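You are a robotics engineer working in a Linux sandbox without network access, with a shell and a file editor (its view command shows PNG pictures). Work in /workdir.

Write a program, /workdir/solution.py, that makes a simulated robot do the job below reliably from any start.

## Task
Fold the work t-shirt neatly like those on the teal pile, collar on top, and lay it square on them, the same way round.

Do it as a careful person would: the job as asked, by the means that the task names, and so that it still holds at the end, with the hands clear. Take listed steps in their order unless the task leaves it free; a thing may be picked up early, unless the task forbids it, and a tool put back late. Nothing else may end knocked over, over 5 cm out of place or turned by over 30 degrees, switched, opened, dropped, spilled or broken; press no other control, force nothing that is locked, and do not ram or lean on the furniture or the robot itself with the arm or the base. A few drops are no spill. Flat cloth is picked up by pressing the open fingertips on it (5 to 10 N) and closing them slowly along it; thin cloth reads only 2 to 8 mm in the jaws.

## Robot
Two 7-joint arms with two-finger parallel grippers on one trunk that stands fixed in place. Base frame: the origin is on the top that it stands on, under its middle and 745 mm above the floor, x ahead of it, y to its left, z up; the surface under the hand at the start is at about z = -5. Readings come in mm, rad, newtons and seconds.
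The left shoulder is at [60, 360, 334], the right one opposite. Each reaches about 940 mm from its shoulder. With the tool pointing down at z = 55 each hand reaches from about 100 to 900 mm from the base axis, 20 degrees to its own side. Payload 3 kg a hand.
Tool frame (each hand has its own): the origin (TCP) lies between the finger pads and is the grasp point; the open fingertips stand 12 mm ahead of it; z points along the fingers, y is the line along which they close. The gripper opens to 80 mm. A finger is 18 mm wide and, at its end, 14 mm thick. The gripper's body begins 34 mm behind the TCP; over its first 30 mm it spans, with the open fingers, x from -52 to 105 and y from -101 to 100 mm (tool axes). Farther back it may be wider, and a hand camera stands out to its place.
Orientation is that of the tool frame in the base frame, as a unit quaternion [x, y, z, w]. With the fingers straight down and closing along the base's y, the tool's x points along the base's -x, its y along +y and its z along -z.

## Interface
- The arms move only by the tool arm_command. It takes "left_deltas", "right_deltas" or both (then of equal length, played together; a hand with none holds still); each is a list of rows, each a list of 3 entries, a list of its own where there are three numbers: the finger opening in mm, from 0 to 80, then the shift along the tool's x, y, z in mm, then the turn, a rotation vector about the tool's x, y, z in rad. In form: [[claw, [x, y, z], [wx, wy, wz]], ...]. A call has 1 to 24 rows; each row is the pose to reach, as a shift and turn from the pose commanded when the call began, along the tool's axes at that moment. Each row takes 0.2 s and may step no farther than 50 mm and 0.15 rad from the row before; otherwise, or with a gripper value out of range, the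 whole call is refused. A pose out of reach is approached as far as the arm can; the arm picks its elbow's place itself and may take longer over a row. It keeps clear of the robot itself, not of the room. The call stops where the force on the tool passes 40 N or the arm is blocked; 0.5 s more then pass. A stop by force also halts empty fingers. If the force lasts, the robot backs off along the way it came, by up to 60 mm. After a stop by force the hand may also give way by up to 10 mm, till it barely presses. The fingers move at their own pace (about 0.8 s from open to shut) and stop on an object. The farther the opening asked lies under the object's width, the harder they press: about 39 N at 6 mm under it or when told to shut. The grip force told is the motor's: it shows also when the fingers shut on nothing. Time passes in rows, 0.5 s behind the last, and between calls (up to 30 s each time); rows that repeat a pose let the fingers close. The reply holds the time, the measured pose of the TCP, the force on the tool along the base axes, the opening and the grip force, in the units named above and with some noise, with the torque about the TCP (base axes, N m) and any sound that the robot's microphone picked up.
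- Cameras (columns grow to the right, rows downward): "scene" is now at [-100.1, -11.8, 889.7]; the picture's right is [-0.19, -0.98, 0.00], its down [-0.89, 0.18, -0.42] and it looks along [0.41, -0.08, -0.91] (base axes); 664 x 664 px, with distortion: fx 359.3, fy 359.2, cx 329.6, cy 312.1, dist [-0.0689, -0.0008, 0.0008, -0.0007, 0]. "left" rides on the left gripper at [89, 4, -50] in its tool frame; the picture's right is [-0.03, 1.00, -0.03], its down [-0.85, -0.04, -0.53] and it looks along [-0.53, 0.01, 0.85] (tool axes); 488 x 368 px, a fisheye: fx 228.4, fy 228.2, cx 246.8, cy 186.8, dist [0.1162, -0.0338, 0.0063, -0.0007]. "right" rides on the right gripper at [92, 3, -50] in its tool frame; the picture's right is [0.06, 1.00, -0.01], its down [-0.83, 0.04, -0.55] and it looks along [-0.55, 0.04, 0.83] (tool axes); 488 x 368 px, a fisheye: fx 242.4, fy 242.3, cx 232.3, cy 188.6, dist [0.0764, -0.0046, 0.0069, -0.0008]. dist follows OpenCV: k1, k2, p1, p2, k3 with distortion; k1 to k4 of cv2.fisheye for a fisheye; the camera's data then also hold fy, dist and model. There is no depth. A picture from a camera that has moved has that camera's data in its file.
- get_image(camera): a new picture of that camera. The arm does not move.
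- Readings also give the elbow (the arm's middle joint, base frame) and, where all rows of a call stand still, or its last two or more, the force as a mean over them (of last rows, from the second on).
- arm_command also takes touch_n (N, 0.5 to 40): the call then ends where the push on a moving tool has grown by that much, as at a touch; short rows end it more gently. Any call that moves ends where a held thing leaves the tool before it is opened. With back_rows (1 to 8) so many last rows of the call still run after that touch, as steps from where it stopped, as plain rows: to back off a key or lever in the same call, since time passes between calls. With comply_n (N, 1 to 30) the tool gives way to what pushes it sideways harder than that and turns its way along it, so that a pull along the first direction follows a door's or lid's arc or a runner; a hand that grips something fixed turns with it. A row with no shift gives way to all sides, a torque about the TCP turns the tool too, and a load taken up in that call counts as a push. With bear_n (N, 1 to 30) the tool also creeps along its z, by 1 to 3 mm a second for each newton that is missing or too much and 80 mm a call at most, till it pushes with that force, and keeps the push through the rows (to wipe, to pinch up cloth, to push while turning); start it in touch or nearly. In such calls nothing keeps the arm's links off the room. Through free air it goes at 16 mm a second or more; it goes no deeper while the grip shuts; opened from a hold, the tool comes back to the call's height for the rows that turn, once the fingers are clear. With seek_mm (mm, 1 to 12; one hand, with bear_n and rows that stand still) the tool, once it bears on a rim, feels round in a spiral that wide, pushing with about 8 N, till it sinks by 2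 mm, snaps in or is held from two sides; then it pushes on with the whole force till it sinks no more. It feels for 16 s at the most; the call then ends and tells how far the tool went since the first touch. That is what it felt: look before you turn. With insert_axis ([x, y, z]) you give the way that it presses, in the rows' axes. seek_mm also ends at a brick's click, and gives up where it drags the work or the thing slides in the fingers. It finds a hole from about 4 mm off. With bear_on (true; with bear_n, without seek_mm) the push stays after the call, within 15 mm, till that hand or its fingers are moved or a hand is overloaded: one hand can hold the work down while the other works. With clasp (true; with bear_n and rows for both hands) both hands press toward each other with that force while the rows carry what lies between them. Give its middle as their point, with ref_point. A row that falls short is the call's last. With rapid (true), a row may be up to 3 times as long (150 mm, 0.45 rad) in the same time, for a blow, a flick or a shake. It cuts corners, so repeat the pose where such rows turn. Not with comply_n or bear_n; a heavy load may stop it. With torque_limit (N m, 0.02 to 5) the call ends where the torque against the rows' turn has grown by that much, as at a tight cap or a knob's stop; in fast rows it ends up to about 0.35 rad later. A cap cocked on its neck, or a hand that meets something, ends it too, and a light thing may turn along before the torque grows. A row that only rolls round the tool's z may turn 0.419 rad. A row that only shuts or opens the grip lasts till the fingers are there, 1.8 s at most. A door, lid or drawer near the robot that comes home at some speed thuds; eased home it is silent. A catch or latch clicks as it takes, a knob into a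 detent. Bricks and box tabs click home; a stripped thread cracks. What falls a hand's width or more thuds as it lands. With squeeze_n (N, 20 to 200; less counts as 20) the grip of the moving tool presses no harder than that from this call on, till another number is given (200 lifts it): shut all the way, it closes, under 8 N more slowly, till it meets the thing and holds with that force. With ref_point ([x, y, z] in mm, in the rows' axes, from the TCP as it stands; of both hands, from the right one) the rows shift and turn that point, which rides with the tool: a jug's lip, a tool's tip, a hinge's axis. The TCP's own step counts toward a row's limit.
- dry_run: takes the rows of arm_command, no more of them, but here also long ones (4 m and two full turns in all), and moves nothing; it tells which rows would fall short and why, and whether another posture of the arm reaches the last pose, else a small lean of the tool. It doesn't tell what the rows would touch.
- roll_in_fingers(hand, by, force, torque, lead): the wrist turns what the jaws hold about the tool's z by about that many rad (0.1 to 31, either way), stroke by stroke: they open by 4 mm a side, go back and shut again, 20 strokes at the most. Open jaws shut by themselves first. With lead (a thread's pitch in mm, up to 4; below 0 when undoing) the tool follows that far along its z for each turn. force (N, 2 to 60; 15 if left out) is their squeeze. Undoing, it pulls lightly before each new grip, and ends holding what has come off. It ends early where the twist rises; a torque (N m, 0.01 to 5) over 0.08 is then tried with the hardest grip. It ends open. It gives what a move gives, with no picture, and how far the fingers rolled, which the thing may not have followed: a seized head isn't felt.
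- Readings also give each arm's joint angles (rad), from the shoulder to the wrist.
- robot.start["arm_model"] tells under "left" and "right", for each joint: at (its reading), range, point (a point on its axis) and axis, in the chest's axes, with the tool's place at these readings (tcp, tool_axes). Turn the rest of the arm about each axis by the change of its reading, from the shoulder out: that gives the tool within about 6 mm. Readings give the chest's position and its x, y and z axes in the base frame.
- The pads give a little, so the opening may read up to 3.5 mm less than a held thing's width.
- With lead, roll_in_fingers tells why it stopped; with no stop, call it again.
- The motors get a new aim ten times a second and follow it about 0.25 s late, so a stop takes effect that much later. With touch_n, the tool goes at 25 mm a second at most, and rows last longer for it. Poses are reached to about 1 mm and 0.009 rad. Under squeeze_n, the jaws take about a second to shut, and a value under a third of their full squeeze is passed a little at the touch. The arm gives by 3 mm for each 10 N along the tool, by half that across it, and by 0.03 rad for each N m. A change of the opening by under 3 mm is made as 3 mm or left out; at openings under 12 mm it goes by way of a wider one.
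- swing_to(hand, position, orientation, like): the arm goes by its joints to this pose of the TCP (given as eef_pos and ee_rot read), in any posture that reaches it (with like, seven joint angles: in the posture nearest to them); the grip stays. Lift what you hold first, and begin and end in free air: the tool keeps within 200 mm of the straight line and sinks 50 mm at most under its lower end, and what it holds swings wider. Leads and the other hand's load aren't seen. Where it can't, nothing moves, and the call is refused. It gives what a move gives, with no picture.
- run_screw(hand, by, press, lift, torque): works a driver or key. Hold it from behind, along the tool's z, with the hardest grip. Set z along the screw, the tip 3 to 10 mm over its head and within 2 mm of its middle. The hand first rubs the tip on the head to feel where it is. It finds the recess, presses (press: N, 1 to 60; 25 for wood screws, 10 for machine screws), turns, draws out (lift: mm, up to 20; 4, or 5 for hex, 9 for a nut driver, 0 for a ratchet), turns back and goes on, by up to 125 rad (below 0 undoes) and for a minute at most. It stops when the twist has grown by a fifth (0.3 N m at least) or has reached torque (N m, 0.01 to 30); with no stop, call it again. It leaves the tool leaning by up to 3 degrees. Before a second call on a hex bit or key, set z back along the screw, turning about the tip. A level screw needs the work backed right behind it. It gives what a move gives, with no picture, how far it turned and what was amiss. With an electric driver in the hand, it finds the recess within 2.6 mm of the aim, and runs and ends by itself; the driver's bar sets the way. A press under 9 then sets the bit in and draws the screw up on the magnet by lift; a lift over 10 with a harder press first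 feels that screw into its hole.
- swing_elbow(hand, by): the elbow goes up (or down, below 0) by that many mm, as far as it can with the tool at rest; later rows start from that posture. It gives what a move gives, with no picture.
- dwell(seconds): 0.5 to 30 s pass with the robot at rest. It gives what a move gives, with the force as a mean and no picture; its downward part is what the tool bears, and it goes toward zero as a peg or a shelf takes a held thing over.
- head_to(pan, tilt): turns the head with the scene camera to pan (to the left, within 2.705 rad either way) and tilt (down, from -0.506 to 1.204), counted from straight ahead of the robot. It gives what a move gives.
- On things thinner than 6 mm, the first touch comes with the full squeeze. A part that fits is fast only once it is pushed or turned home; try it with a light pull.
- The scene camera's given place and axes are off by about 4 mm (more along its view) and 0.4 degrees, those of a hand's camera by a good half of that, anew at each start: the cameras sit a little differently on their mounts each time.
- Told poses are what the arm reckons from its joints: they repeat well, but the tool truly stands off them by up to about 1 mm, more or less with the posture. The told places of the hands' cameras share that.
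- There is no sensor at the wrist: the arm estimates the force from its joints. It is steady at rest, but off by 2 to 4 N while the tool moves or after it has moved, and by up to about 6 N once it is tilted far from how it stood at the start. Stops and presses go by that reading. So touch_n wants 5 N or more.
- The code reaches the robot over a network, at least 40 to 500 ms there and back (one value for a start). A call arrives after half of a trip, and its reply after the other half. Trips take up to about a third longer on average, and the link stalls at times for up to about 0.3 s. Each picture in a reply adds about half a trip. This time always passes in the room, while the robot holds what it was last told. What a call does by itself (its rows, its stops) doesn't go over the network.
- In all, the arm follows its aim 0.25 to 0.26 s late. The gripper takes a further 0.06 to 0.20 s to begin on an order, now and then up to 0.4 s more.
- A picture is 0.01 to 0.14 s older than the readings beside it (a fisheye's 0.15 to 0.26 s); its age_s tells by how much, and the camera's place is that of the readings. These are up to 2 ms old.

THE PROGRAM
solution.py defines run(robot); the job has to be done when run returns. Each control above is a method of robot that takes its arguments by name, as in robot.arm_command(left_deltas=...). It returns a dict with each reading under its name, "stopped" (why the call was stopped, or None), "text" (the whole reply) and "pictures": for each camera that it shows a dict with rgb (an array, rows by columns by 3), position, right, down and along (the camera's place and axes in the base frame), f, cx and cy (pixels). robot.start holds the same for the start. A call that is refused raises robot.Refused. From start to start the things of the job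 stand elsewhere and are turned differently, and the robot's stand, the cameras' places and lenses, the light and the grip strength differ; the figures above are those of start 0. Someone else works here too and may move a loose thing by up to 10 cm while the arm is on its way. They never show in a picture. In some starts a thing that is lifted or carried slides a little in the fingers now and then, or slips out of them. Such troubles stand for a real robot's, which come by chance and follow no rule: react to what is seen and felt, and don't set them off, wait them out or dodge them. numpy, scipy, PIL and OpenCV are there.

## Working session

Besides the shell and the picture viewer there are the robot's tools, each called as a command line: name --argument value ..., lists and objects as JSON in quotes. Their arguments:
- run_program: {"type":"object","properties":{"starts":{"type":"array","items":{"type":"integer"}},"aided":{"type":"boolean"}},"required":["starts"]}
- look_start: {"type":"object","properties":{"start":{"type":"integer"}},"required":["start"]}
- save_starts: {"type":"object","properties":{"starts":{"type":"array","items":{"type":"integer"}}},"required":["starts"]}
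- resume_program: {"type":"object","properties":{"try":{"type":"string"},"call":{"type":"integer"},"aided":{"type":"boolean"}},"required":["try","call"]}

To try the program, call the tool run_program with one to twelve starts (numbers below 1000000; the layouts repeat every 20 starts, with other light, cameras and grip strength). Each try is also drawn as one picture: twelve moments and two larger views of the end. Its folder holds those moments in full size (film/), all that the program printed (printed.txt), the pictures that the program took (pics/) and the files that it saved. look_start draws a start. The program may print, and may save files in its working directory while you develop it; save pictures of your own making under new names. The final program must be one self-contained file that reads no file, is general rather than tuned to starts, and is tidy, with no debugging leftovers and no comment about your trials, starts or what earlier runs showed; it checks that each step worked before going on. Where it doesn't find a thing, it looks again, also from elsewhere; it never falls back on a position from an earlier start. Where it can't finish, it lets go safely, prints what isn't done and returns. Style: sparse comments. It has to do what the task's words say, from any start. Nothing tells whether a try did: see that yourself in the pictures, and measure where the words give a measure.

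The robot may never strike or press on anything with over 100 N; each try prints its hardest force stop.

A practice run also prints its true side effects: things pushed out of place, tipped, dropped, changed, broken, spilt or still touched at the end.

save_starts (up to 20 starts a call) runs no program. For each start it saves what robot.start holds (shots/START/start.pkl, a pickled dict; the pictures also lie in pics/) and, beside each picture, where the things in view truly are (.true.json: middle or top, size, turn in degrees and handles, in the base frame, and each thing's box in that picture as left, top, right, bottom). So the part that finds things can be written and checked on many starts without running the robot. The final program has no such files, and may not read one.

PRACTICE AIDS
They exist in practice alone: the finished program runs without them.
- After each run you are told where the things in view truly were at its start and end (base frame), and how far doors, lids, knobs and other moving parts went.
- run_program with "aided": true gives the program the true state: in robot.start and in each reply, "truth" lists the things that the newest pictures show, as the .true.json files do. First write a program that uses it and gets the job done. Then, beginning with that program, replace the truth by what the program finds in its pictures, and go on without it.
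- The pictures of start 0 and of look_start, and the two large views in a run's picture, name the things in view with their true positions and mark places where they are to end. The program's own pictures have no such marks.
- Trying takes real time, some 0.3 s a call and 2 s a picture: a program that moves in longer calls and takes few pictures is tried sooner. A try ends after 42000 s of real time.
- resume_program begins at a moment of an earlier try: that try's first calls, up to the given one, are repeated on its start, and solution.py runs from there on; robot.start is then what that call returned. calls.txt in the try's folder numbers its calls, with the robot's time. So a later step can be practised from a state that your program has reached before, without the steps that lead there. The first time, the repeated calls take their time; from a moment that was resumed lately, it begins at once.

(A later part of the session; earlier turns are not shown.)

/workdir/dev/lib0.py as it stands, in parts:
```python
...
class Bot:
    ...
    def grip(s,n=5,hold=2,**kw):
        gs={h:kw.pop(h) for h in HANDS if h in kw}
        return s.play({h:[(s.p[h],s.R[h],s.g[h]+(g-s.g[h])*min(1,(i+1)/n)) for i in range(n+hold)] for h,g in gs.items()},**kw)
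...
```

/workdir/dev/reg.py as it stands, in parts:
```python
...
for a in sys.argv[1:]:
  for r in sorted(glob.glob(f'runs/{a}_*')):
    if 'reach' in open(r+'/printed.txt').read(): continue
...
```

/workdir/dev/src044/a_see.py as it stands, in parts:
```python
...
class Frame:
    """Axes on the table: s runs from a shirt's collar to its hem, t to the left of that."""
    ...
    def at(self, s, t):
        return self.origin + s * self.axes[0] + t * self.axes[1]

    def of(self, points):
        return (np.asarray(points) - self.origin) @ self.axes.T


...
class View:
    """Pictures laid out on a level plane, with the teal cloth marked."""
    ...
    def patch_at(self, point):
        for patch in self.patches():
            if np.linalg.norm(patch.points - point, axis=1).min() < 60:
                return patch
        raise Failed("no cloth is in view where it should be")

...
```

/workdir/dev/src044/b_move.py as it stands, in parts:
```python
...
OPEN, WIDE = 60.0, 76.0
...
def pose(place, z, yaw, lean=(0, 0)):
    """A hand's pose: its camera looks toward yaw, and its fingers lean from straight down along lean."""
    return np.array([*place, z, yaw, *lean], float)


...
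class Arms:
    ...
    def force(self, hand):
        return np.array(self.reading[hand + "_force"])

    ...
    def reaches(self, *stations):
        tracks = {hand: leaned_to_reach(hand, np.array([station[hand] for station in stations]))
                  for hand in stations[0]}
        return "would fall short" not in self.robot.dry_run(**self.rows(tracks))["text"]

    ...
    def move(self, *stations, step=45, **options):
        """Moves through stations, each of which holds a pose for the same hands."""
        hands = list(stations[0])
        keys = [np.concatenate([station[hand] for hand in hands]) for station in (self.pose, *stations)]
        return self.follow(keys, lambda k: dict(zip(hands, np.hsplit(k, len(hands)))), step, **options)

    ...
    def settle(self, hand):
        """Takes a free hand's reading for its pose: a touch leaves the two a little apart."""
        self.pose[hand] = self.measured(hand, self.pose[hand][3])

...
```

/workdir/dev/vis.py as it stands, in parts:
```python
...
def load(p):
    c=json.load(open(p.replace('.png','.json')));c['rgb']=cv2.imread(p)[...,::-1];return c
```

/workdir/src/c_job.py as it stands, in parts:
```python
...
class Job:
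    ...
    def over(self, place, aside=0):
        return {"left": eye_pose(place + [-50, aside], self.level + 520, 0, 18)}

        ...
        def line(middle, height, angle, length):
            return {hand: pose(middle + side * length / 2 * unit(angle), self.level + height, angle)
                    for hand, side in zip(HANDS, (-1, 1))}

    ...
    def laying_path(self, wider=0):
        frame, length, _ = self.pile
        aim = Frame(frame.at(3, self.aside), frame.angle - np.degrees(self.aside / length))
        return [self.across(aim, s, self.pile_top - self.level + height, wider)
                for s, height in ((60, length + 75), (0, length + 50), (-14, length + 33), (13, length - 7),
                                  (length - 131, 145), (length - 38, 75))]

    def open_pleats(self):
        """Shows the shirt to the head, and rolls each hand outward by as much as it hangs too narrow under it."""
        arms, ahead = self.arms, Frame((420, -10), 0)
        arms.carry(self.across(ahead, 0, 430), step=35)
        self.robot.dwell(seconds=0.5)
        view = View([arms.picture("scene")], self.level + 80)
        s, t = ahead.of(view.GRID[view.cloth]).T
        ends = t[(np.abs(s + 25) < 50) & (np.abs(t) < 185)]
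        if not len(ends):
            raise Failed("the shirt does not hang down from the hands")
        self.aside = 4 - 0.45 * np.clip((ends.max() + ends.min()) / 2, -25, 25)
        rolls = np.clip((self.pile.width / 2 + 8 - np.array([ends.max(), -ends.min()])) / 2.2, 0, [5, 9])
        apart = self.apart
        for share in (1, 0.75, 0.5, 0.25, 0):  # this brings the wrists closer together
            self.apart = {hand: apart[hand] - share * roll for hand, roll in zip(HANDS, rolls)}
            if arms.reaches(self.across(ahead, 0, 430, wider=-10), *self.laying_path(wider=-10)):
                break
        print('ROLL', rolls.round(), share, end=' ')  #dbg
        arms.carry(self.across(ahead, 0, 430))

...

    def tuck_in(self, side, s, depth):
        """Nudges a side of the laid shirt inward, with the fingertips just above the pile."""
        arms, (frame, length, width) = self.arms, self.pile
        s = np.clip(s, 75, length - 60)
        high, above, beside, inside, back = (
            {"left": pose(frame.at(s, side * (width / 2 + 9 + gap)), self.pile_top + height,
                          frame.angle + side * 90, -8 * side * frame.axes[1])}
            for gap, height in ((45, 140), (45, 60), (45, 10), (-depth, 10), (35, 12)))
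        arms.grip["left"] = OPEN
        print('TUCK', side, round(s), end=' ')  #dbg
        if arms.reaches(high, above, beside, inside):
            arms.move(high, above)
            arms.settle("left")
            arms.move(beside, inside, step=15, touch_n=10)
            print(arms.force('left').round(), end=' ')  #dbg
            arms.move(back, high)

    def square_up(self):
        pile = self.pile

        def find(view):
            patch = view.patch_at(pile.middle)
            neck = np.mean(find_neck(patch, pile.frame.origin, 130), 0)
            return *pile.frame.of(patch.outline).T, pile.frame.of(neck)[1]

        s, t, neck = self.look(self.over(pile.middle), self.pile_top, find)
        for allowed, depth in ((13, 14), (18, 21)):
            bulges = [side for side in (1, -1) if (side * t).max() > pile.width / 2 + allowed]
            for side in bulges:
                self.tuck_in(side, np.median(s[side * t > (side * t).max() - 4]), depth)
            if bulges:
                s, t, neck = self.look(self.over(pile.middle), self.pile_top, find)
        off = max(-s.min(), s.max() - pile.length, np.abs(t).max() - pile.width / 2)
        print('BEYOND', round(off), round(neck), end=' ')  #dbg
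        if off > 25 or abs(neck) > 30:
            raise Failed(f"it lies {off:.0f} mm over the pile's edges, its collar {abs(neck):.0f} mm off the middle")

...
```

```bash
cd /workdir && cat src/b_move.py && cat dev/x_nudge2.py && cat dev/final.py dev/build.py
```

```text
# ---------------------------------------------------------------- moving

SHOULDER = {"left": np.array([60.0, 360.0, 334.0]), "right": np.array([60.0, -360.0, 334.0])}
LEFT_BASE_CORNERS = np.array([[160.0, 265.0], [160.0, 455.0]])
FINGERS_DOWN = Rotation.from_quat([0, 1, 0, 0])
OPEN, WIDE = 60.0, 76.0
FINGERTIP = 13.0


def pose(place, z, yaw, lean=(0, 0)):
    """A hand's pose: its camera looks toward yaw, and its fingers lean from straight down along lean."""
    return np.array([*place, z, yaw, *lean], float)


def raised(poses, by):
    return {hand: p + [0, 0, by, 0, 0, 0] for hand, p in poses.items()}


def attitude(poses):
    yaw, lean_x, lean_y = np.radians(poses[..., 3:]).T
    return (Rotation.from_rotvec(np.stack([lean_y, -lean_x, 0 * yaw], -1))
            * Rotation.from_rotvec(np.stack([0 * yaw, 0 * yaw, yaw], -1)) * FINGERS_DOWN)


def eye_pose(place, z, yaw, tilt=16):
    """The pose that puts a hand's camera at that place, looking more steeply down by tilt."""
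    p = pose(place, z, yaw, -tilt * unit(yaw))
    p[:3] -= attitude(p).apply([90, 0, -50])
    return p


def leaned_to_reach(hand, poses, level_jaws=False):
    """The poses with the least further lean that brings the wrist within the arm's span."""
    offset = poses[:, None, :3] - SHOULDER[hand]
    extra = np.array(sorted(np.arange(-42, 60, 0.5), key=abs))[:, None]
    way = poses[:, 3] if level_jaws else np.degrees(np.arctan2(offset[:, 0, 1], offset[:, 0, 0]))
    lean = poses[:, None, 4:] + extra * unit(way).T[:, None]
    size = np.linalg.norm(lean, axis=-1, keepdims=True) + 1e-9
    fingers = np.concatenate([np.sin(np.radians(size)) * lean / size, -np.cos(np.radians(size))], -1)
    wrist = offset - 207 * fingers
    span = np.hypot((wrist * fingers).sum(-1), np.linalg.norm(np.cross(wrist, fingers), axis=-1) - 88)
    best = np.abs(span - np.clip(span, 220, 700)).argmin(1)
    return np.c_[poses[:, :4], lean[np.arange(len(poses)), best]]


def with_level_jaws(poses):
    return {hand: leaned_to_reach(hand, p[None], level_jaws=True)[0] for hand, p in poses.items()}


class Arms:
    """Moves the hands and keeps track of what they were last told."""

    def __init__(self, robot):
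        self.robot, self.reading = robot, robot.start
        self.pose = {hand: self.measured(hand, 0) for hand in HANDS}
        self.grip = {hand: OPEN for hand in HANDS}

    def measured(self, hand, about_yaw):
        turn = Rotation.from_quat(self.reading[hand + "_ee_rot"])
        fingers = turn.apply([0, 0, 1])
        lean = np.degrees(np.arccos(np.clip(-fingers[2], -1, 1))) * unit(heading(fingers))
        yaw = -np.degrees((attitude(pose((0, 0), 0, 0, lean)).inv() * turn).as_rotvec()[2])
        x, y, z = self.reading[hand + "_eef_pos"]
        return pose((x, y), z, about_yaw + wrapped(yaw - about_yaw), lean)

    def force(self, hand):
        return np.array(self.reading[hand + "_force"])

    def holds(self, hand):
        return self.grip[hand] == 0 and self.reading[hand + "_opening"] > 0.9

    def rows(self, tracks):
        rows = {}
        for hand, track in tracks.items():
            back = attitude(self.pose[hand]).inv()
            shifts = back.apply(track[:, :3] - self.pose[hand][:3]).tolist()
            turns = (back * attitude(track)).as_rotvec().tolist()
            rows[hand + "_deltas"] = [[self.grip[hand], *row] for row in zip(shifts, turns)]
        return rows

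    def reaches(self, *stations):
        tracks = {hand: leaned_to_reach(hand, np.array([station[hand] for station in stations]))
                  for hand in stations[0]}
        return "would fall short" not in self.robot.dry_run(**self.rows(tracks))["text"]

    def play(self, tracks, **options):
        """Sends rows of poses. Tells whether a touch ended them."""
        for first in range(0, len(next(iter(tracks.values()))), 24):
            parts = {hand: track[first:first + 24] for hand, track in tracks.items()}
            self.reading = self.robot.arm_command(**self.rows(parts), **options)
            stopped = self.reading["stopped"]
            touched = bool(stopped) and "as much as was asked" in stopped
            short = any(norm(part[-1, :3] - self.reading[hand + "_eef_pos"]) > 12 for hand, part in parts.items())
            for hand, part in parts.items():
                got = part[np.linalg.norm(part[:, :3] - self.reading[hand + "_eef_pos"], axis=1).argmin()]
                if touched:
                    self.pose[hand] = pose(got[:2], self.reading[hand + "_eef_pos"][2], got[3], got[4:])
                elif stopped or short:
                    self.pose[hand] = self.measured(hand, got[3])
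                else:
                    self.pose[hand] = part[-1].copy()
            if touched:
                return True
            if stopped or short:
                print('AT', [self.pose[h].round().tolist() for h in parts])  #dbg
                raise Failed(stopped or "an arm cannot reach its place")
        return False

    def follow(self, keys, poses_at, step, **options):
        """Moves through the keys in even rows; poses_at gives the hands' poses for an array of keys."""
        legs = []
        for a, b in zip(keys, keys[1:]):
            fine = {hand: leaned_to_reach(hand, p) for hand, p in poses_at(np.linspace(a, b, 41)).items()}
            cost = np.full(41, 1e-6)
            for hand in fine:
                fine[hand] = p = np.vstack([legs[-1][hand][-1] if legs else self.pose[hand], fine[hand]])
                turn = (attitude(p[:-1]).inv() * attitude(p[1:])).magnitude()
                cost = np.max([cost, np.linalg.norm(np.diff(p[:, :3], axis=0), axis=1) / step, turn / 0.125], 0)
            total = np.r_[0, np.cumsum(cost)]
            marks = np.linspace(0, total[-1], int(np.ceil(total[-1])) + 1)[1:]
            legs.append({hand: np.transpose([np.interp(marks, total, values) for values in p.T])
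                         for hand, p in fine.items()})
        return self.play({hand: np.vstack([leg[hand] for leg in legs]) for hand in legs[0]}, **options)

    def move(self, *stations, step=45, **options):
        """Moves through stations, each of which holds a pose for the same hands."""
        hands = list(stations[0])
        keys = [np.concatenate([station[hand] for hand in hands]) for station in (self.pose, *stations)]
        return self.follow(keys, lambda k: dict(zip(hands, np.hsplit(k, len(hands)))), step, **options)

    def carry(self, *stations, step=30):
        """Like move, but the line between the hands turns instead of cutting the corner."""
        def key(station):
            left, right = station["left"], station["right"]
            line = right[:2] - left[:2]
            return np.r_[(left[:2] + right[:2]) / 2, heading(line), norm(line), left[2:], right[2:]]

        def poses_at(k):
            half = (unit(k[:, 2]) * k[:, 3] / 2).T
            return {"left": np.c_[k[:, :2] - half, k[:, 4:8]], "right": np.c_[k[:, :2] + half, k[:, 8:]]}

        keys = np.array([key(station) for station in (self.pose, *stations)])
        keys[:, 2] = np.unwrap(keys[:, 2], period=360)
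        self.follow(keys, poses_at, step)
        if not all(self.holds(hand) for hand in HANDS):
            raise Failed("the shirt slipped out of a hand")

    def swing(self, hand, goal, elbow_out):
        """Takes an empty hand to a pose, with its elbow turned away from the other arm by about so many rad."""
        goal = leaned_to_reach(hand, goal[None])[0]
        mirror = 1 if hand == "left" else -1
        way = heading(goal[:2] - SHOULDER[hand][:2])
        like = [-mirror * np.radians(way) - elbow_out, 0.3, elbow_out, 2.0, -elbow_out / 2, 1.0,
                mirror * np.radians(goal[3] - way)]
        self.reading = self.robot.swing_to(hand=hand, position=goal[:3].tolist(),
                                           orientation=attitude(goal).as_quat().tolist(), like=list(map(float, like)))
        self.pose[hand] = self.measured(hand, goal[3]) if self.reading["stopped"] else goal
        if self.reading["stopped"]:
            raise Failed(self.reading["stopped"])

    def set_grip(self, opening, hands=HANDS, **options):
        self.grip.update({hand: float(opening) for hand in hands})
        self.play({hand: self.pose[hand][None] for hand in hands}, **options)

    def settle(self, hand):
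        """Takes a free hand's reading for its pose: a touch leaves the two a little apart."""
        self.pose[hand] = self.measured(hand, self.pose[hand][3])

    def give(self, hand):
        """From 0 near the arm's base, where it is stiff, to 1."""
        return np.clip((norm(self.pose[hand][:2] - SHOULDER[hand][:2]) - 300) / 200, 0, 1)

    def feel(self, hand, depth):
        """Lowers a hand till its fingertips touch. Gives its height there."""
        if not self.move({hand: raised(self.pose, -depth)[hand]}, step=1.5 + 2 * self.give(hand), touch_n=6):
            raise Failed("the fingers feel nothing under them")
        return self.pose[hand][2]

    def press(self, hands, depth):
        for hand in hands:
            self.feel(hand, depth)
        self.move({hand: raised(self.pose, -0.5 - 2 * self.give(hand))[hand] for hand in hands})

    def hover(self, spots, *heights):
        self.move(*(raised(with_level_jaws(spots), height) for height in heights), step=30)

    def pinch(self, spots, margin, thickness):
        """Pinches up cloth whose top is within margin of the spots. A catch thinner than asked is tried again."""
        spots, opening = with_level_jaws(spots), max(self.grip.values())
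        self.hover(spots, FINGERTIP + margin + 12)
        hands = list(spots)
        for _ in range(3):
            self.move(raised({hand: spots[hand] for hand in hands}, FINGERTIP + margin))
            self.press(hands, 2 * margin + 12)
            self.set_grip(0, hands, squeeze_n=30)
            print('PINCH', *[f"{self.reading[h + '_opening']}@{self.reading[h + '_gripper_force']:.0f}" for h in spots], end=' ')  #dbg
            hands = [hand for hand in spots if self.reading[hand + "_opening"] < thickness]
            if not hands:
                return
            self.set_grip(opening, hands)
        raise Failed("the fingers do not catch all layers of the cloth")

    def picture(self, name):
        camera = dict(self.robot.get_image(camera=name)["pictures"][name])
        if name in HANDS:
            camera["tool"] = attitude(self.pose[name])
        return camera
def show(self,tag):
    pile=self.pile;F=pile.frame
    self.arms.move(self.over(pile.middle),self.over(pile.middle));c=self.arms.picture('left');z=self.level+50
    S,T=np.meshgrid(np.arange(400,-50,-1.3),np.arange(185,-185,-1.3),indexing='ij');W=F.origin+S[...,None]*F.axes[0]+T[...,None]*F.axes[1]
    u,v,_=project(c,np.dstack([W,0*S+z]));im=cv2.remap(np.ascontiguousarray(c['rgb'][...,::-1]),u,v,cv2.INTER_CUBIC)
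    px=lambda s,t:(int((185-t)/1.3),int((400-s)/1.3));m=pile.length/2;cv2.rectangle(im,px(m+186,143),px(m-186,-143),(0,0,255),1)
    IMS.append(im);cv2.imwrite('sheet.png',np.hstack(IMS))
    p=View([c],z).patch_at(pile.middle);s,t=F.of(p.outline).T
    tr=[(round(x['top_z']-self.level)) for x in self.robot.dwell(seconds=.5).get('truth',[]) if 'lies_open' in x]
    try: nk=F.of(find_neck(p,F.origin,130))[:,1].mean().round()
    except Failed: nk=None
    print(tag,nk,[(round(t[abs(s-q)<8].min()),round(t[abs(s-q)<8].max())) for q in (40,80,130,180,310)],tr)
    return s,t
IMS=[]
def nudge(self):
    arms,pile=self.arms,self.pile;F=pile.frame
    s,t=show(self,'before');side=1 if t.max()>-t.min() else -1;q=np.median(s[side*t>(side*t).max()-8])
    def st(gap,h): return {'left':pose(F.at(q,side*(pile.width/2+13+gap)),self.level+15+h,F.angle+side*90,-20*side*F.axes[1])}
    arms.grip['left']=40.
    for gap in (-8,-20):
        arms.move(st(45,170),st(45,90));arms.settle('left')
        print(arms.move(st(45,14),st(12,14),st(11,36),st(5,43),st(gap,44),step=10,touch_n=8),arms.force('left'),end=' ')
        arms.move(st(35,50),st(40,150))
        show(self,gap)
Job.square_up=nudge
import glob,sys
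src=''.join(open(f).read() for f in sorted(glob.glob('src/*.py')))
if 'dbg' not in sys.argv: src=''.join(l for l in src.splitlines(True) if '#dbg' not in l)
open('solution.py','w').write(src.rstrip()+'\n');compile(src,'s','exec')
"""build.py first last [run-folder-for-state] [extra.py] : dev build of solution.py"""
import sys,glob,re
src=''.join(open(f).read() for f in sorted(glob.glob('src/*.py')))
for x in sys.argv[3:]:
    if x.endswith('.py'): src+='\n'+open(x).read()
steps=eval(re.findall(r'^STEPS = (\[.*\])',src,re.M)[-1])
a,b=sys.argv[1:3];todo=steps[steps.index(a):steps.index(b)+1];state='';n=0
for x in sys.argv[3:]:
    if not x.endswith('.py'):
        x,_,nm=x.partition(':')
        n,state=open(f'runs/{x}/state_{nm or a}.txt').read().split('\n');print('resume',x,'call',n)
open('solution.py','w').write(src+f'\nTODO={todo!r}\nCALL0={n}\nSTATE={state!r}\n'+open('dev/devrun.py').read())
compile(open('solution.py').read(),'s','exec')
```

```bash
cd /workdir && cat src/a_see.py && cat dev/devrun.py dev/ev.py dev/ev2.py; ls runs | tail -30
```

```text
"""Fold the work t-shirt like those on the pile and lay it on them.

Lengths are in mm and angles in degrees, in the base frame.
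"""
from collections import namedtuple
from contextlib import suppress

import cv2
import numpy as np
from scipy import ndimage, optimize
from scipy.spatial.transform import Rotation

HANDS = ("left", "right")


class Failed(Exception):
    """A step that did not work out."""


def unit(angle):
    return np.array([np.cos(np.radians(angle)), np.sin(np.radians(angle))])


def heading(v):
    return float(np.degrees(np.arctan2(v[1], v[0])))


def wrapped(angle):
    return (angle + 180) % 360 - 180


def norm(v):
    return float(np.linalg.norm(v))


class Frame:
    """Axes on the table: s runs from a shirt's collar to its hem, t to the left of that."""

    def __init__(self, origin, angle):
        self.origin, self.angle = np.array(origin, float), angle
        self.axes = np.array([unit(angle), unit(angle + 90)])

    def at(self, s, t):
        return self.origin + s * self.axes[0] + t * self.axes[1]

    def of(self, points):
        return (np.asarray(points) - self.origin) @ self.axes.T


def fit_line(x, y, tolerance=4.0):
    """Slope and offset of the line that most of the points lie on."""
    if len(x) < 8:
        raise Failed("too little of an edge is in view")
    i, j = np.random.default_rng(0).integers(len(x), size=(2, 300))
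    apart = np.abs(x[i] - x[j]) > 0.2 * np.ptp(x)
    i, j = i[apart], j[apart]
    slope = (y[i] - y[j]) / (x[i] - x[j])
    miss = np.abs(y - y[i, None] - slope[:, None] * (x - x[i, None]))
    near = miss[np.minimum(miss, tolerance).sum(1).argmin()] < tolerance
    return np.polyfit(x[near], y[near], 1)


# ---------------------------------------------------------------- seeing

def project(camera, points):
    d = points - np.array(camera["position"])
    x, y, z = (d @ np.array(camera[axis]) for axis in ("right", "down", "along"))
    k = camera.get("dist", np.zeros(5))
    r = np.hypot(x, y) + 1e-9
    off_axis = np.arctan2(r, z)
    if camera.get("model") == "fisheye":
        scale = off_axis * np.polyval([*k[3::-1], 1], off_axis ** 2) / r
        u, v = x * scale, y * scale
    else:
        a, b = x / np.maximum(z, 1), y / np.maximum(z, 1)
        r2 = a * a + b * b
        scale = np.polyval([k[4], k[1], k[0], 1], r2)
        u = a * scale + 2 * k[2] * a * b + k[3] * (r2 + 2 * a * a)
        v = b * scale + 2 * k[3] * a * b + k[2] * (r2 + 2 * b * b)
    u = camera["cx"] + camera["f"] * u
    v = camera["cy"] + camera.get("fy", camera["f"]) * v
    rows, columns = camera["rgb"].shape[:2]
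    inside = (off_axis < 1.0) & (u > 1) & (u < columns - 2) & (v > 1) & (v < rows - 2)
    return u.astype(np.float32), v.astype(np.float32), inside


class View:
    """Pictures laid out on a level plane, with the teal cloth marked."""

    CELL = 2.0
    GRID = np.stack(np.meshgrid(np.arange(1000, -100, -CELL), np.arange(950, -750, -CELL),
                                indexing="ij"), -1)

    def __init__(self, cameras, height):
        shape = self.GRID.shape[:2]
        points = np.dstack([self.GRID, np.full(shape, height)])
        self.rgb, cloth, steepest = np.zeros((*shape, 3), np.float32), np.zeros(shape, bool), np.zeros(shape)
        for camera in cameras:
            u, v, seen = project(camera, points)
            rays = points - camera["position"]
            if "tool" in camera:
                seen &= rays @ camera["tool"].apply([1, 0, 1.1]) > 0  # short of the fingers
            rgb = cv2.remap(np.float32(camera["rgb"]), u, v, cv2.INTER_LINEAR)
            steepness = seen * -rays[..., 2] / np.linalg.norm(rays, axis=-1)
            better = steepness > steepest
            self.rgb[better], cloth[better] = rgb[better], self.teal(rgb, seen)[better]
            steepest[better] = steepness[better]
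        self.cloth = ndimage.binary_fill_holes(ndimage.binary_opening(cloth))
        self.clear = ndimage.binary_erosion(steepest > 0, iterations=3)

    @staticmethod
    def teal(rgb, seen):
        red, green, blue = cv2.split(cv2.GaussianBlur(rgb, (0, 0), 0.7))
        teal = (np.minimum(green, 1.2 * blue) - red) / (green + red + 10)
        sample, level = teal[seen][::7], 0.18
        for _ in range(3):
            if 0 < (sample > level).sum() < sample.size:
                level = 0.55 * np.median(sample[sample <= level]) + 0.45 * np.median(sample[sample > level])
        return teal > max(level, 0.09)

    def patches(self):
        """The pieces of cloth in view, the largest first."""
        labels, _ = ndimage.label(self.cloth)
        areas = np.bincount(labels.ravel())[1:] * self.CELL ** 2
        return [Patch(self, labels == i + 1) for i in np.argsort(-areas) if areas[i] > 8000]

    def patch_at(self, point):
        for patch in self.patches():
            if np.linalg.norm(patch.points - point, axis=1).min() < 60:
                return patch
        raise Failed("no cloth is in view where it should be")

    def without(self, patch):
        if patch is not None:
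            self.cloth &= ~ndimage.binary_dilation(patch.mask, iterations=4)
        return self

    def differs_from(self, other):
        changed = (self.cloth != other.cloth) & self.clear & other.clear
        return ndimage.binary_erosion(changed, iterations=6).any()


class Patch:
    """A piece of cloth: its inner points, its outline and the part of that in plain view."""

    def __init__(self, view, mask):
        self.mask = mask
        self.points = view.GRID[mask]
        self.middle = self.points.mean(0)
        contours, _ = cv2.findContours(np.uint8(mask), cv2.RETR_EXTERNAL, cv2.CHAIN_APPROX_NONE)
        columns, rows = max(contours, key=len)[:, 0].T
        self.outline = view.GRID[rows, columns]
        self.plain = view.clear[rows, columns]
        self.edge = self.outline[self.plain]

    def corners(self, arm=9):
        """Index and bend of each outward corner of the outline."""
        before = self.outline - np.roll(self.outline, arm, 0)
        after = np.roll(self.outline, -arm, 0) - self.outline
        bend = np.degrees(np.angle((after @ [1, 1j]) * (before @ [1, -1j])))
        bend = ndimage.gaussian_filter1d(bend * np.sign(bend.sum()), 1, mode="wrap")
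        peaks = (bend == ndimage.maximum_filter1d(bend, 2 * arm + 1, mode="wrap")) & (bend > 30) & self.plain
        return [(i, bend[i]) for i in np.flatnonzero(peaks)]


def farthest(points, direction):
    if not len(points):
        raise Failed("a corner of the shirt is not in view")
    reach = points @ direction
    return points[reach > reach.max() - 1.0].mean(0)


def within(points, centre, radius):
    return points[np.linalg.norm(points - centre, axis=1) < radius]


def crossing(along, across, at, reach=4):
    """The along values of those points of an outline whose across value is near at."""
    near = np.abs(across - at) < reach
    if not near.any():
        raise Failed("an edge of the shirt is not in view")
    return along[near]


Spread = namedtuple("Spread", "frame hem_right hem_left")


def find_neck(patch, near, radius):
    """The two points of the collar: corners of the outline with a hollow between them."""
    best, best_score = None, 0
    corners = [(i, bend) for i, bend in patch.corners() if norm(patch.outline[i] - near) < radius]
    for i, bend_i in corners:
        for j, bend_j in corners:
            a, b = patch.outline[i], patch.outline[j]
            between = np.roll(patch.outline, -i, 0)[:(j - i) % len(patch.outline)]
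            if not 115 < norm(a - b) < 195 or len(between) * View.CELL > 1.4 * norm(a - b):
                continue
            inward = unit(heading(b - a) + 90)
            depth = np.median((between - a) @ inward) * np.sign((patch.middle - a) @ inward)
            if depth > 6 and min(bend_i, bend_j) > best_score:
                best, best_score = (a, b), min(bend_i, bend_j)
    if best is None:
        raise Failed("the shirt's collar cannot be made out")
    left = unit(heading(patch.middle - np.mean(best, 0)) + 90)
    return sorted(best, key=lambda point: point @ left)


def find_spread_shirt(patch):
    """The collar and the hem's corners of a shirt that lies open."""
    collar = np.mean(find_neck(patch, patch.middle, 1000), 0)
    angle = heading(patch.middle - collar)
    hem = [farthest(patch.outline, unit(angle + turn)) for turn in (-35, 35)]
    if not 380 < norm(hem[1] - hem[0]) < 560:
        raise Failed("the shirt's hem cannot be made out")
    return Spread(Frame(collar, heading(np.mean(hem, 0) - collar)), *hem)


def find_fold_line(view, spread, half):
    """Places on the shoulder and on the hem, half to the right of the shirt's middle, and the hem's corner."""
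    body = view.patch_at(spread.frame.at(70, 0))
    right, left = find_neck(body, spread.frame.origin, 130)
    neck = Frame((right + left) / 2, heading(left - right) - 90)
    shoulder = neck.at(crossing(*neck.of(body.edge).T, 5 - half).min() + 20, 5 - half)
    edge = view.patch_at(spread.hem_right).edge
    corner = farthest(within(edge, spread.hem_right, 100), unit(spread.frame.angle - 48))
    hem = Frame(corner, heading(spread.hem_left - spread.hem_right) - 90)
    inward = norm(spread.hem_left - spread.hem_right) / 2 - half
    end = hem.at(crossing(*hem.of(edge).T, inward).max() - 25, inward)
    return Frame(shoulder, neck.angle), Frame(end, hem.angle), corner


def find_table(view, patch):
    """The table's far right corner, as a frame whose s points out over the far edge."""
    distance = ndimage.distance_transform_edt(~patch.mask) * view.CELL
    colour = np.log(cv2.GaussianBlur(view.rgb, (0, 0), 1.5) + 10)
    difference = colour - np.median(colour[(distance > 15) & (distance < 40)], 0)
    shade = difference.mean(-1)
    tint = np.linalg.norm(difference - shade[..., None], axis=-1)
    labels, _ = ndimage.label(ndimage.binary_opening((np.hypot(tint, 0.2 * shade) < 0.075) | (distance < 8),
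                                                     iterations=3))
    top = Patch(view, labels == np.bincount(labels[patch.mask]).argmax())
    x, y = top.outline.T
    far = (x > patch.middle[0] + 100) & (np.abs(y - patch.middle[1]) < 400)
    angle = -np.degrees(np.arctan(fit_line(y[far], x[far])[0]))
    frame = Frame((0, 0), angle)
    s, t = frame.of(top.outline).T

    def commonest(values):
        if not len(values):
            raise Failed("the table's edges cannot be made out")
        return values[(np.abs(values - values[:, None]) < 4).sum(1).argmax()]

    edge = commonest(s[far])
    side = commonest(t[(s > edge - 450) & (t < frame.of(patch.middle)[1] - 250)])
    return Frame(frame.at(edge, side), angle)


class Folded(namedtuple("Folded", "frame length width")):
    @property
    def middle(self):
        return self.frame.at(self.length / 2, 0)

    def moved(self, middle, angle):
        return self._replace(frame=Frame(middle - self.length / 2 * unit(angle), angle))


def find_folded(patch, about_angle=None):
    """A shirt whose sides are folded in. Its frame starts level with the points of the collar."""
    centre, (one, other), angle = cv2.minAreaRect(np.float32(patch.outline))
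    angle += 90 * (other > one)
    if about_angle is None:
        s = Frame(centre, angle).of(patch.points)[:, 0]
        angle += 180 * ((s < s.min() + 30).sum() > (s > s.max() - 30).sum())
    else:
        angle += 180 * (abs(wrapped(angle - about_angle)) > 90)
    frame = Frame(centre, wrapped(angle))
    s, t = frame.of(patch.edge).T
    body = (s > s.min() + 70) & (s < s.max() - 25)
    right, left = (fit_line(s[body & side], t[body & side]) for side in (t < 0, t > 0))
    slope, middle = (right + left) / 2
    width = left[1] - right[1]
    frame = Frame(frame.at(0, middle), frame.angle + np.degrees(np.arctan(slope)))
    s, t = frame.of(patch.outline).T
    collar = (s[t < 0].min() + s[t > 0].min()) / 2
    end = np.median(s[(s > 0) & (np.abs(t) < 0.4 * width)])
    return Folded(Frame(frame.at(collar, 0), frame.angle), end - collar, width)


def find_by_far_end(view, pile):
    """Finds a pile of known size near its last place while its collar end is hidden."""
    edge = view.patch_at(pile.frame.at(0.7 * pile.length, 0)).edge
    s, t = pile.frame.of(edge).T
    edge = edge[(s > 0.55 * pile.length) & (np.abs(t) < 0.9 * pile.width)]
    if len(edge) < 80:
        raise Failed("the pile is not in view under the hanging shirt")

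    def changed(by):
        return pile.moved(pile.middle + by[:2], pile.frame.angle + by[2])

    def misses(by):
        s, t = changed(by).frame.of(edge).T
        return np.maximum(s - pile.length, np.abs(t) - pile.width / 2)

    return changed(optimize.least_squares(misses, np.zeros(3), loss="soft_l1").x)


def top_height(cameras, points):
    """The height at which two pictures agree best about the cloth over the points."""
    details = []
    for camera in cameras:
        grey = np.float32(camera["rgb"]).mean(-1)
        details.append(cv2.GaussianBlur(grey, (0, 0), 1.2) - cv2.GaussianBlur(grey, (0, 0), 8))

    def agreement(height):
        samples = []
        for camera, detail in zip(cameras, details):
            u, v, _ = project(camera, np.c_[points, np.full(len(points), height)])
            samples.append(ndimage.map_coordinates(detail, [v, u], order=1))
        return np.corrcoef(samples)[0, 1]

    return max(np.arange(0, 160.0), key=agreement)


import pickle, base64, traceback, time
class Spy:
    def __init__(s, r, n=0): s.r = r; s.start = r.start; s.n = n; s.log = open('log.txt', 'w'); s.last = r.start
    def __getattr__(s, k):
        f = getattr(s.r, k)
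        if k == 'Refused': return f
        def call(**kw):
            s.n += 1; l = f(**kw)
            if k == 'dry_run':
                print(s.n, 'dry', l['text'][:150], file=s.log); return l
            if k == 'get_image':
                print(s.n, 'pic', kw['camera'], file=s.log); return l
            s.last = l
            print(s.n, k[:3], kw.get('camera', ''), 't', l['time_s'], (l['stopped'] or '')[:60], *([f"| {h[0]} {l[h+'_eef_pos']} F{l[h+'_force']} o{l[h+'_opening']} g{l[h+'_gripper_force']} q{np.round(l[h+'_joint angles'],1).tolist()}" for h in HANDS] if k != 'get_image' else []), file=s.log, flush=True)
            for x in l['text'].split('\n'):
                if k != 'get_image' and not x.startswith(('time_s', 'left_', 'right_', 'left joints', 'right joints', 'chest', 'head pan', 'stops so')) and 'as was asked' not in x: print('  NOTE', s.n, x.replace('hand out of reach, approached as far as the arm can','')[:120]); print(l['left_joint angles'], l['right_joint angles'], file=s.log)
            return l
        return call
def run(robot):
    spy = Spy(robot, CALL0); job = Job(spy); t0 = time.time()
    global V
    V = int(np.linalg.norm(np.array(HOMES) - robot.start['left_eef_pos'], axis=1).argmin())
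    if STATE:
        d = eval(STATE); job.arms.pose = d.pop('_pose'); job.arms.grip = d.pop('_grip'); job.__dict__.update(d)
    def rp(v):
        if isinstance(v, Frame): return f'Frame({rp(v.origin)},{float(v.angle)})'
        if isinstance(v, np.ndarray): return f'np.array({v.tolist()})'
        if isinstance(v, dict): return '{' + ','.join(f'{k!r}:{rp(x)}' for k, x in v.items()) + '}'
        if hasattr(v, '_fields'): return type(v).__name__ + '(' + ','.join(map(rp, v)) + ')'
        if isinstance(v, (list, tuple)): return '[' + ','.join(map(rp, v)) + ']'
        if isinstance(v, np.generic): return repr(v.item())
        return repr(v) if isinstance(v, (int, float, str)) else 'None'
    for name in TODO or STEPS:
        d = {k: v for k, v in job.__dict__.items() if k not in ('arms', 'robot')}; d['_pose'] = job.arms.pose; d['_grip'] = job.arms.grip
        open(f'state_{name}.txt', 'w').write(f'{spy.n}\n' + rp(d))
        print(f'[{name} @{spy.n} t{spy.last["time_s"]:.0f}]', file=spy.log)
        try: getattr(job, name)()
        except Exception as e:
            print('EXC', name, traceback.format_exc()[-350:] if not isinstance(e, Failed) else e)
            if name != 'square_up': break
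    print([(round(t['top_z'] - job.level), t['lies_open']) for t in robot.get_image(camera='left').get('truth', []) if 'lies_open' in t], end=' ')
    print('END', spy.n, spy.last['time_s'], 'wall', round(time.time() - t0))
HOMES = [[652.6, 241.7, 344.1], [618.7, 262.2, 242.1], [573.5, 213.1, 246.8], [542.6, 244.4, 250.6], [508.1, 154.9, 318.9], [578.4, 342.5, 244.9], [605.2, 223.5, 289.7], [635.7, 169.1, 298.5], [598.0, 276.6, 278.5], [565.2, 310.4, 286.9], [540.0, 147.2, 284.6], [552.0, 280.4, 272.9], [573.4, 228.3, 300.0], [531.5, 224.0, 268.5], [553.6, 268.1, 325.0], [550.2, 255.6, 304.0], [587.7, 195.9, 300.0], [580.8, 230.7, 307.2], [640.3, 245.3, 265.9], [540.2, 399.8, 244.0]]
"""ev.py cols run... : packet right after laying, in the drawn pile's frame (red: true box size, yellow: seen size)"""
import sys,glob,os;sys.path[:0]=['dev']
import vis
exec(''.join(open(f).read() for f in sorted(glob.glob('src/*.py'))))
ims=[];res=float(os.environ.get('RES',1.5))
runs=[r for a in sys.argv[2:] for r in sorted(glob.glob(f'runs/{a}'+('' if 'start' in a else '_*')),key=lambda r:int(r.split('start')[1]))]
for r in runs:
    if not os.path.exists(r+'/state_return_pile.txt'): continue
    n,d=open(r+'/state_return_pile.txt').read().split('\n');d=eval(d);F=d.get('drawn',d['pile']).frame;P=d['pile']
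    pics=[l.split() for l in open(r+'/log.txt') if ' pic ' in l];k=max(i for i,l in enumerate(pics) if int(l[0])<=int(n) and l[2]=='left')
    f=[x for x in sorted(glob.glob(r+'/pics/*.png')) if not os.path.basename(x).startswith('000')];c=vis.load(f[k]);z=d['level']+50
    S,T=np.meshgrid(np.arange(420,-60,-res),np.arange(190,-190,-res),indexing='ij');W=F.origin+S[...,None]*F.axes[0]+T[...,None]*F.axes[1]
    u,v,_=project(c,np.dstack([W,0*S+z]));im=cv2.remap(np.ascontiguousarray(c['rgb'][...,::-1]),u,v,cv2.INTER_CUBIC)
    px=lambda s,t:(int((190-t)/res),int((420-s)/res));m=P.length/2
    cv2.rectangle(im,px(m+186,143),px(m-186,-143),(0,0,255),1)
    cv2.putText(im,r[5:],(3,12),0,.45,(0,0,0));ims.append(im)
    p=View([c],z).patch_at(F.at(m,0));s,t=F.of(p.outline).T
    try: nk=F.of(find_neck(p,F.origin,130)).round().astype(int).tolist()
    except Failed: nk=None
    print(r[5:],'tips',nk,'end',[round(s[abs(t-q)<8].max()) for q in (-100,0,100)],'sides',[(round(t[abs(s-q)<8].min()),round(t[abs(s-q)<8].max())) for q in (60,180,310)])
cols=int(sys.argv[1])
while len(ims)%cols: ims.append(ims[0]*0)
cv2.imwrite('pics/t.png',np.vstack([np.hstack(ims[i:i+cols]) for i in range(0,len(ims),cols)]))
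"""ev2.py cols run : the stack in the last left picture; frame = the pile as seen bare just before, carried over by the check picture"""
import sys,glob,os;sys.path[:0]=['dev']
import vis
exec(''.join(open(f).read() for f in sorted(glob.glob('src/*.py'))))
ims=[];res=float(os.environ.get('RES',1.5))
def load(f):
    c=vis.load(f);a,d=(np.array(c[k]) for k in ('along','down'));x=-.54*a-.84*d;z=.84*a-.54*d;c['tool']=Rotation.from_matrix(np.c_[x,np.cross(z,x),z]);return c
for r in sorted(glob.glob(f'runs/{sys.argv[2]}_*'),key=lambda r:int(r.split('start')[1])):
    cs=[load(f) for f in sorted(glob.glob(r+'/pics/*left.png'))[1:]]
    over=[c['position'][1]>250 and c['along'][2]<-.93 and abs(c['along'][1])<.12 for c in cs]
    if len(cs)<9 or not over[-1] or "reach" in open(r+"/printed.txt").read(): print(r,'incomplete');continue
    k=max(i for i,o in enumerate(over) if not o)
    at=lambda c:np.array(c['position'][:2])+[50,0]
    p=View(cs[:2],35).patch_at(at(cs[1]));top=top_height(cs[:2],within(p.points,p.middle,110)[::3])
    P=find_folded(View([cs[k-1]],top).patch_at(at(cs[k-1])),0);F=P.frame;m=P.length/2;z=top+20
    A=find_folded(View([cs[k+1]],z).patch_at(P.middle),0);c=cs[-1];p=View([c],z).patch_at(at(c));B=find_folded(p,0)
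    F=Frame(B.frame.at(*A.frame.of(F.origin)),F.angle+B.frame.angle-A.frame.angle)
    S,T=np.meshgrid(np.arange(400,-50,-res),np.arange(180,-180,-res),indexing='ij');W=F.origin+S[...,None]*F.axes[0]+T[...,None]*F.axes[1]
    u,v,_=project(c,np.dstack([W,0*S+z]));im=cv2.remap(np.ascontiguousarray(c['rgb'][...,::-1]),u,v,cv2.INTER_CUBIC)
    px=lambda s,t:(int((180-t)/res),int((400-s)/res))
    cv2.rectangle(im,px(m+186,143),px(m-186,-143),(0,0,255),1);cv2.putText(im,r[9:],(3,12),0,.45,(0,0,0));ims.append(im)
    s,t=F.of(p.outline).T
    try: nk=round(F.of(find_neck(p,F.origin,130))[:,1].mean())
    except Failed: nk=None
    bs,bt=B.frame.of(p.outline).T
    print(r[9:],'pile',round(P.length),round(P.width),'at',F.at(m,0).round(),'size',round(B.length),round(B.width),'beyond box',[round(x) for x in (m-186-s.min(),s.max()-m-186,t.max()-143,-143-t.min())],'stick',round(max(abs(bt).max()-B.width/2,bs.max()-B.length)),'neck',nk,'turn',round(B.frame.angle-F.angle,1))
cols=int(sys.argv[1])
while len(ims)%cols: ims.append(ims[0]*0)
cv2.imwrite('pics/t.png',np.vstack([np.hstack(ims[i:i+cols]) for i in range(0,len(ims),cols)]))
044_start79
045_start119
045_start123
045_start124
045_start127
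045_start128
045_start131
045_start52
045_start53
045_start54
045_start55
045_start56
045_start58
046_start127
047_start128
048_start127
049_start128
050_start117
050_start119
050_start120
050_start121
050_start122
050_start126
050_start127
050_start128
050_start130
050_start54
050_start55
050_start58
051_start126
```

```bash
cd /workdir && cp -r src dev/src051 && python - <<'EOF'
import re
p='src/c_job.py';s=open(p).read()
a=s.index('    def tuck_in(');b=s.index('    def square_up(')
s=s[:a]+'''    def tuck_in(self, side, s, depth):
        """Scoops up what hangs over a side of the pile and nudges it inward."""
        arms, (frame, length, width) = self.arms, self.pile
        s = np.clip(s, 75, length - 60)
        high, above, *scoop, back = (
            {"left": pose(frame.at(s, side * (width / 2 + 13 + gap)), self.pile_top + height,
                          frame.angle + side * 90, -20 * side * frame.axes[1])}
            for gap, height in ((45, 135), (45, 55), (45, -18), (14, -18), (11, 1), (5, 8), (-depth, 9), (35, 15)))
        arms.grip["left"] = OPEN
        print('TUCK', side, round(s), end=' ')  #dbg
        if arms.reaches(high, above, *scoop):
            arms.move(high, above)
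            arms.settle("left")
            arms.move(*scoop, step=10, touch_n=10)
            print(arms.force('left').round(), frame.of(arms.pose['left'][:2]).round(), end=' ')  #dbg
            arms.move(back, high, self.over(self.pile.middle))

'''+s[b:]
s=s.replace('''        ends = t[(np.abs(s + 25) < 50) & (np.abs(t) < 185)]
''','''        t = t * 495 / (520 + s.clip(-75))  # what shows farther away hangs higher, and so looks wider
        ends = t[(s > -75) & (s < 90) & (np.abs(t) < 185)]
''')
s=s.replace("if off > 25 or abs(neck) > 30:","if off > 30 or abs(neck) > 30:")
s=s.replace("frame.at(3, self.aside)","frame.at(2, self.aside)")
open(p,'w').write(s)
EOF
cat dev/hang2.py
```

```text
import sys,glob,os;sys.path[:0]=['dev']
import vis
exec(''.join(open(f).read() for f in sorted(glob.glob('src/*.py'))))
ims=[]
for r in sorted(glob.glob(f'runs/{sys.argv[1]}_*'),key=lambda r:int(r.split('start')[1])):
    f=sorted(glob.glob(r+'/pics/*scene.png'))[2];c=vis.load(f)
    ahead=Frame((420,20),0);view=View([c],75);s,t=ahead.of(view.GRID[view.cloth]).T
    e=t[(np.abs(s+25)<50)&(np.abs(t)<175)]
    print(r[9:],e.min(),e.max(),'fan L,R',[round(float(np.clip((144-x)/2.2,0,m)),1) for x,m in ((e.max(),5),(-e.min(),9))])
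    Z,T=np.meshgrid(np.arange(480,20,-1.5),np.arange(180,-180,-1.5),indexing='ij')
    u,v,_=project(c,np.dstack([0*Z+400,T+20,Z]));im=cv2.remap(np.ascontiguousarray(c['rgb'][...,::-1]),u,v,cv2.INTER_CUBIC)
    for q in (-136,0,136): cv2.line(im,(int((180-q)/1.5),0),(int((180-q)/1.5),400),(0,0,255),1)
    cv2.putText(im,r[9:],(3,12),0,.45,(0,255,255));ims.append(im)
while len(ims)%6: ims.append(ims[0]*0)
cv2.imwrite('pics/h.png',np.vstack([np.hstack(ims[i:i+6]) for i in range(0,len(ims),6)]))
```

```bash
cd /workdir && cat > dev/hang3.py <<'EOF'
import sys,glob,os;sys.path[:0]=['dev']
import vis
exec(''.join(open(f).read() for f in sorted(glob.glob('src/*.py'))))
ims=[]
for r in [r for a in sys.argv[1:] for r in sorted(glob.glob(f'runs/{a}_*'),key=lambda r:int(r.split('start')[1]))]:
    f=sorted(glob.glob(r+'/pics/*scene.png'))[2];c=vis.load(f)
    ahead=Frame((420,-10),0);view=View([c],75);s,t=ahead.of(view.GRID[view.cloth]).T
    m=(np.abs(s+25)<50)&(np.abs(t)<185);e=t[m];es=s[m]
    t2=t*495/(520+s.clip(-75));m2=(s>-75)&(s<90)&(abs(t2)<185);e2=t2[m2];s2=s[m2]
    print(r[5:],e.min(),e.max(),'at s',es[e.argmin()],es[e.argmax()],'new',e2.min().round(),e2.max().round(),'at',s2[e2.argmin()],s2[e2.argmax()])
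    im=view.rgb[(1000-760)//2:(1000-320)//2,(950-260)//2:(950+280)//2][...,::-1].astype(np.uint8).copy()
    for q in (-75,25,90): cv2.line(im,(0,(340-q)//2),(300,(340-q)//2),(0,0,255),1)
    cv2.putText(im,r[5:],(3,12),0,.45,(0,255,255));ims.append(im)
while len(ims)%6: ims.append(ims[0]*0)
cv2.imwrite('pics/h.png',np.vstack([np.hstack(ims[i:i+6]) for i in range(0,len(ims),6)]))
EOF
python dev/hang3.py 050; python dev/ev.py 6 050
```

```text
050_start54 -136.0 138.0 at s 24.0 24.0 new -127.0 129.0 at 40.0 72.0
050_start55 -148.0 134.0 at s 24.0 24.0 new -136.0 125.0 at 12.0 56.0
050_start58 -152.0 124.0 at s 24.0 24.0 new -139.0 122.0 at 22.0 70.0
050_start117 -142.0 166.0 at s 24.0 24.0 new -132.0 152.0 at 14.0 -12.0
050_start119 -128.0 142.0 at s 24.0 24.0 new -117.0 131.0 at 12.0 46.0
050_start120 -144.0 142.0 at s 24.0 24.0 new -132.0 132.0 at 18.0 48.0
050_start121 -148.0 156.0 at s 24.0 24.0 new -135.0 149.0 at -8.0 46.0
050_start122 -150.0 118.0 at s 24.0 24.0 new -137.0 109.0 at 30.0 78.0
050_start126 -130.0 140.0 at s 24.0 24.0 new -143.0 128.0 at 46.0 58.0
050_start127 -142.0 146.0 at s 24.0 24.0 new -131.0 137.0 at 10.0 58.0
050_start128 -144.0 144.0 at s 24.0 24.0 new -131.0 185.0 at 38.0 80.0
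050_start130 -154.0 130.0 at s 24.0 24.0 new -142.0 126.0 at 46.0 62.0
050_start54 tips [[-9, -68], [-7, 82]] end [362, 367, 366] sides [(-140, 142), (-134, 143), (-133, 143)]
050_start55 tips [[-5, -73], [-9, 75]] end [361, 362, 362] sides [(-139, 144), (-131, 143), (-128, 138)]
050_start58 tips [[-6, -83], [-14, 53]] end [355, 348, 343] sides [(-143, 142), (-146, 139), (-132, 134)]
050_start117 tips [[-14, -55], [-13, 83]] end [356, 353, 355] sides [(-139, 133), (-144, 138), (-139, 128)]
050_start119 tips [[5, -71], [0, 75]] end [379, 377, 368] sides [(-137, 142), (-149, 140), (-129, 139)]
050_start120 tips [[-9, -72], [-11, 80]] end [359, 364, 366] sides [(-141, 143), (-133, 144), (-131, 140)]
050_start121 tips [[-6, -67], [-3, 73]] end [359, 368, 376] sides [(-142, 144), (-144, 147), (-138, 137)]
050_start122 tips [[-12, -69], [-13, 84]] end [352, 359, 364] sides [(-134, 142), (-131, 145), (-129, 145)]
050_start126 tips [[-3, -57], [-4, 82]] end [372, 364, 365] sides [(-135, 146), (-153, 145), (-129, 137)]
050_start127 tips [[-14, -84], [-17, 69]] end [356, 355, 357] sides [(-147, 139), (-140, 136), (-136, 131)]
050_start128 tips [[-13, -60], [-9, 87]] end [359, 361, 364] sides [(-136, 139), (-139, 147), (-141, 138)]
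050_start130 tips [[-7, -69], [-8, 81]] end [372, 371, 370] sides [(-138, 145), (-136, 150), (-136, 146)]
```

View /workdir/pics/h.png

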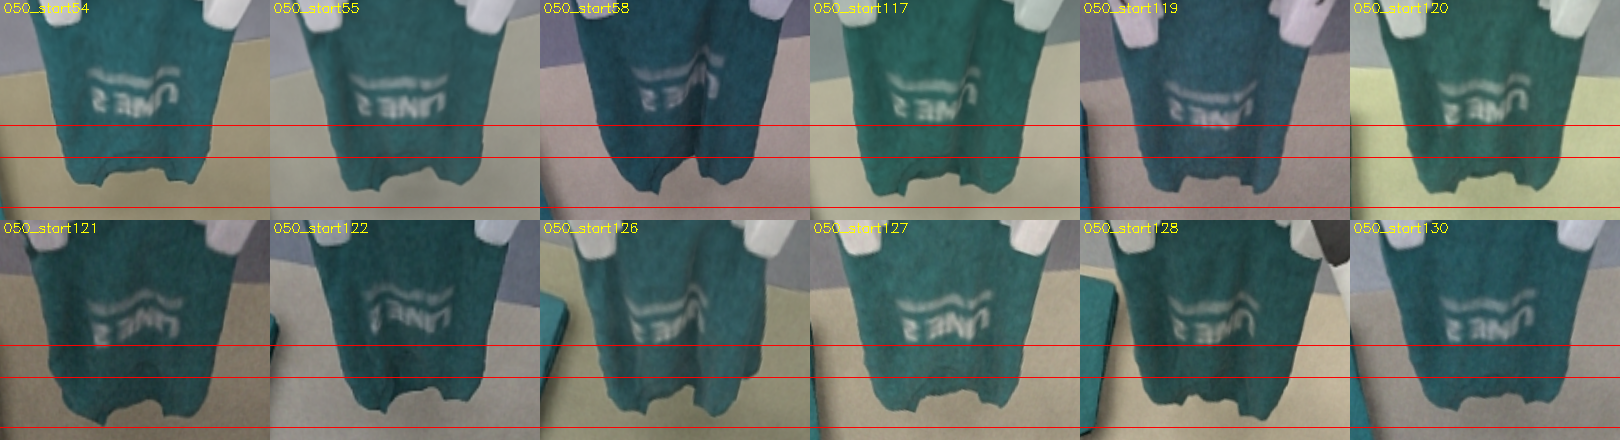

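```bash
cd /workdir && python - <<'EOF'
p='src/c_job.py';s=open(p).read()
a=s.index('        s, t = ahead.of(view.GRID[view.cloth]).T');b=s.index('        self.aside = 4')
s=s[:a]+'''        s, t = ahead.of(view.patch_at(ahead.at(25, 0)).points).T
        t = t * 545 / (520 + s.clip(25))  # what shows farther away hangs higher, and so looks wider
        ends = t[(s < 90) & (np.abs(t) < 185)]
'''+s[b:]
open(p,'w').write(s)
EOF
python dev/build.py survey return_pile
```

```text
(no output)
```

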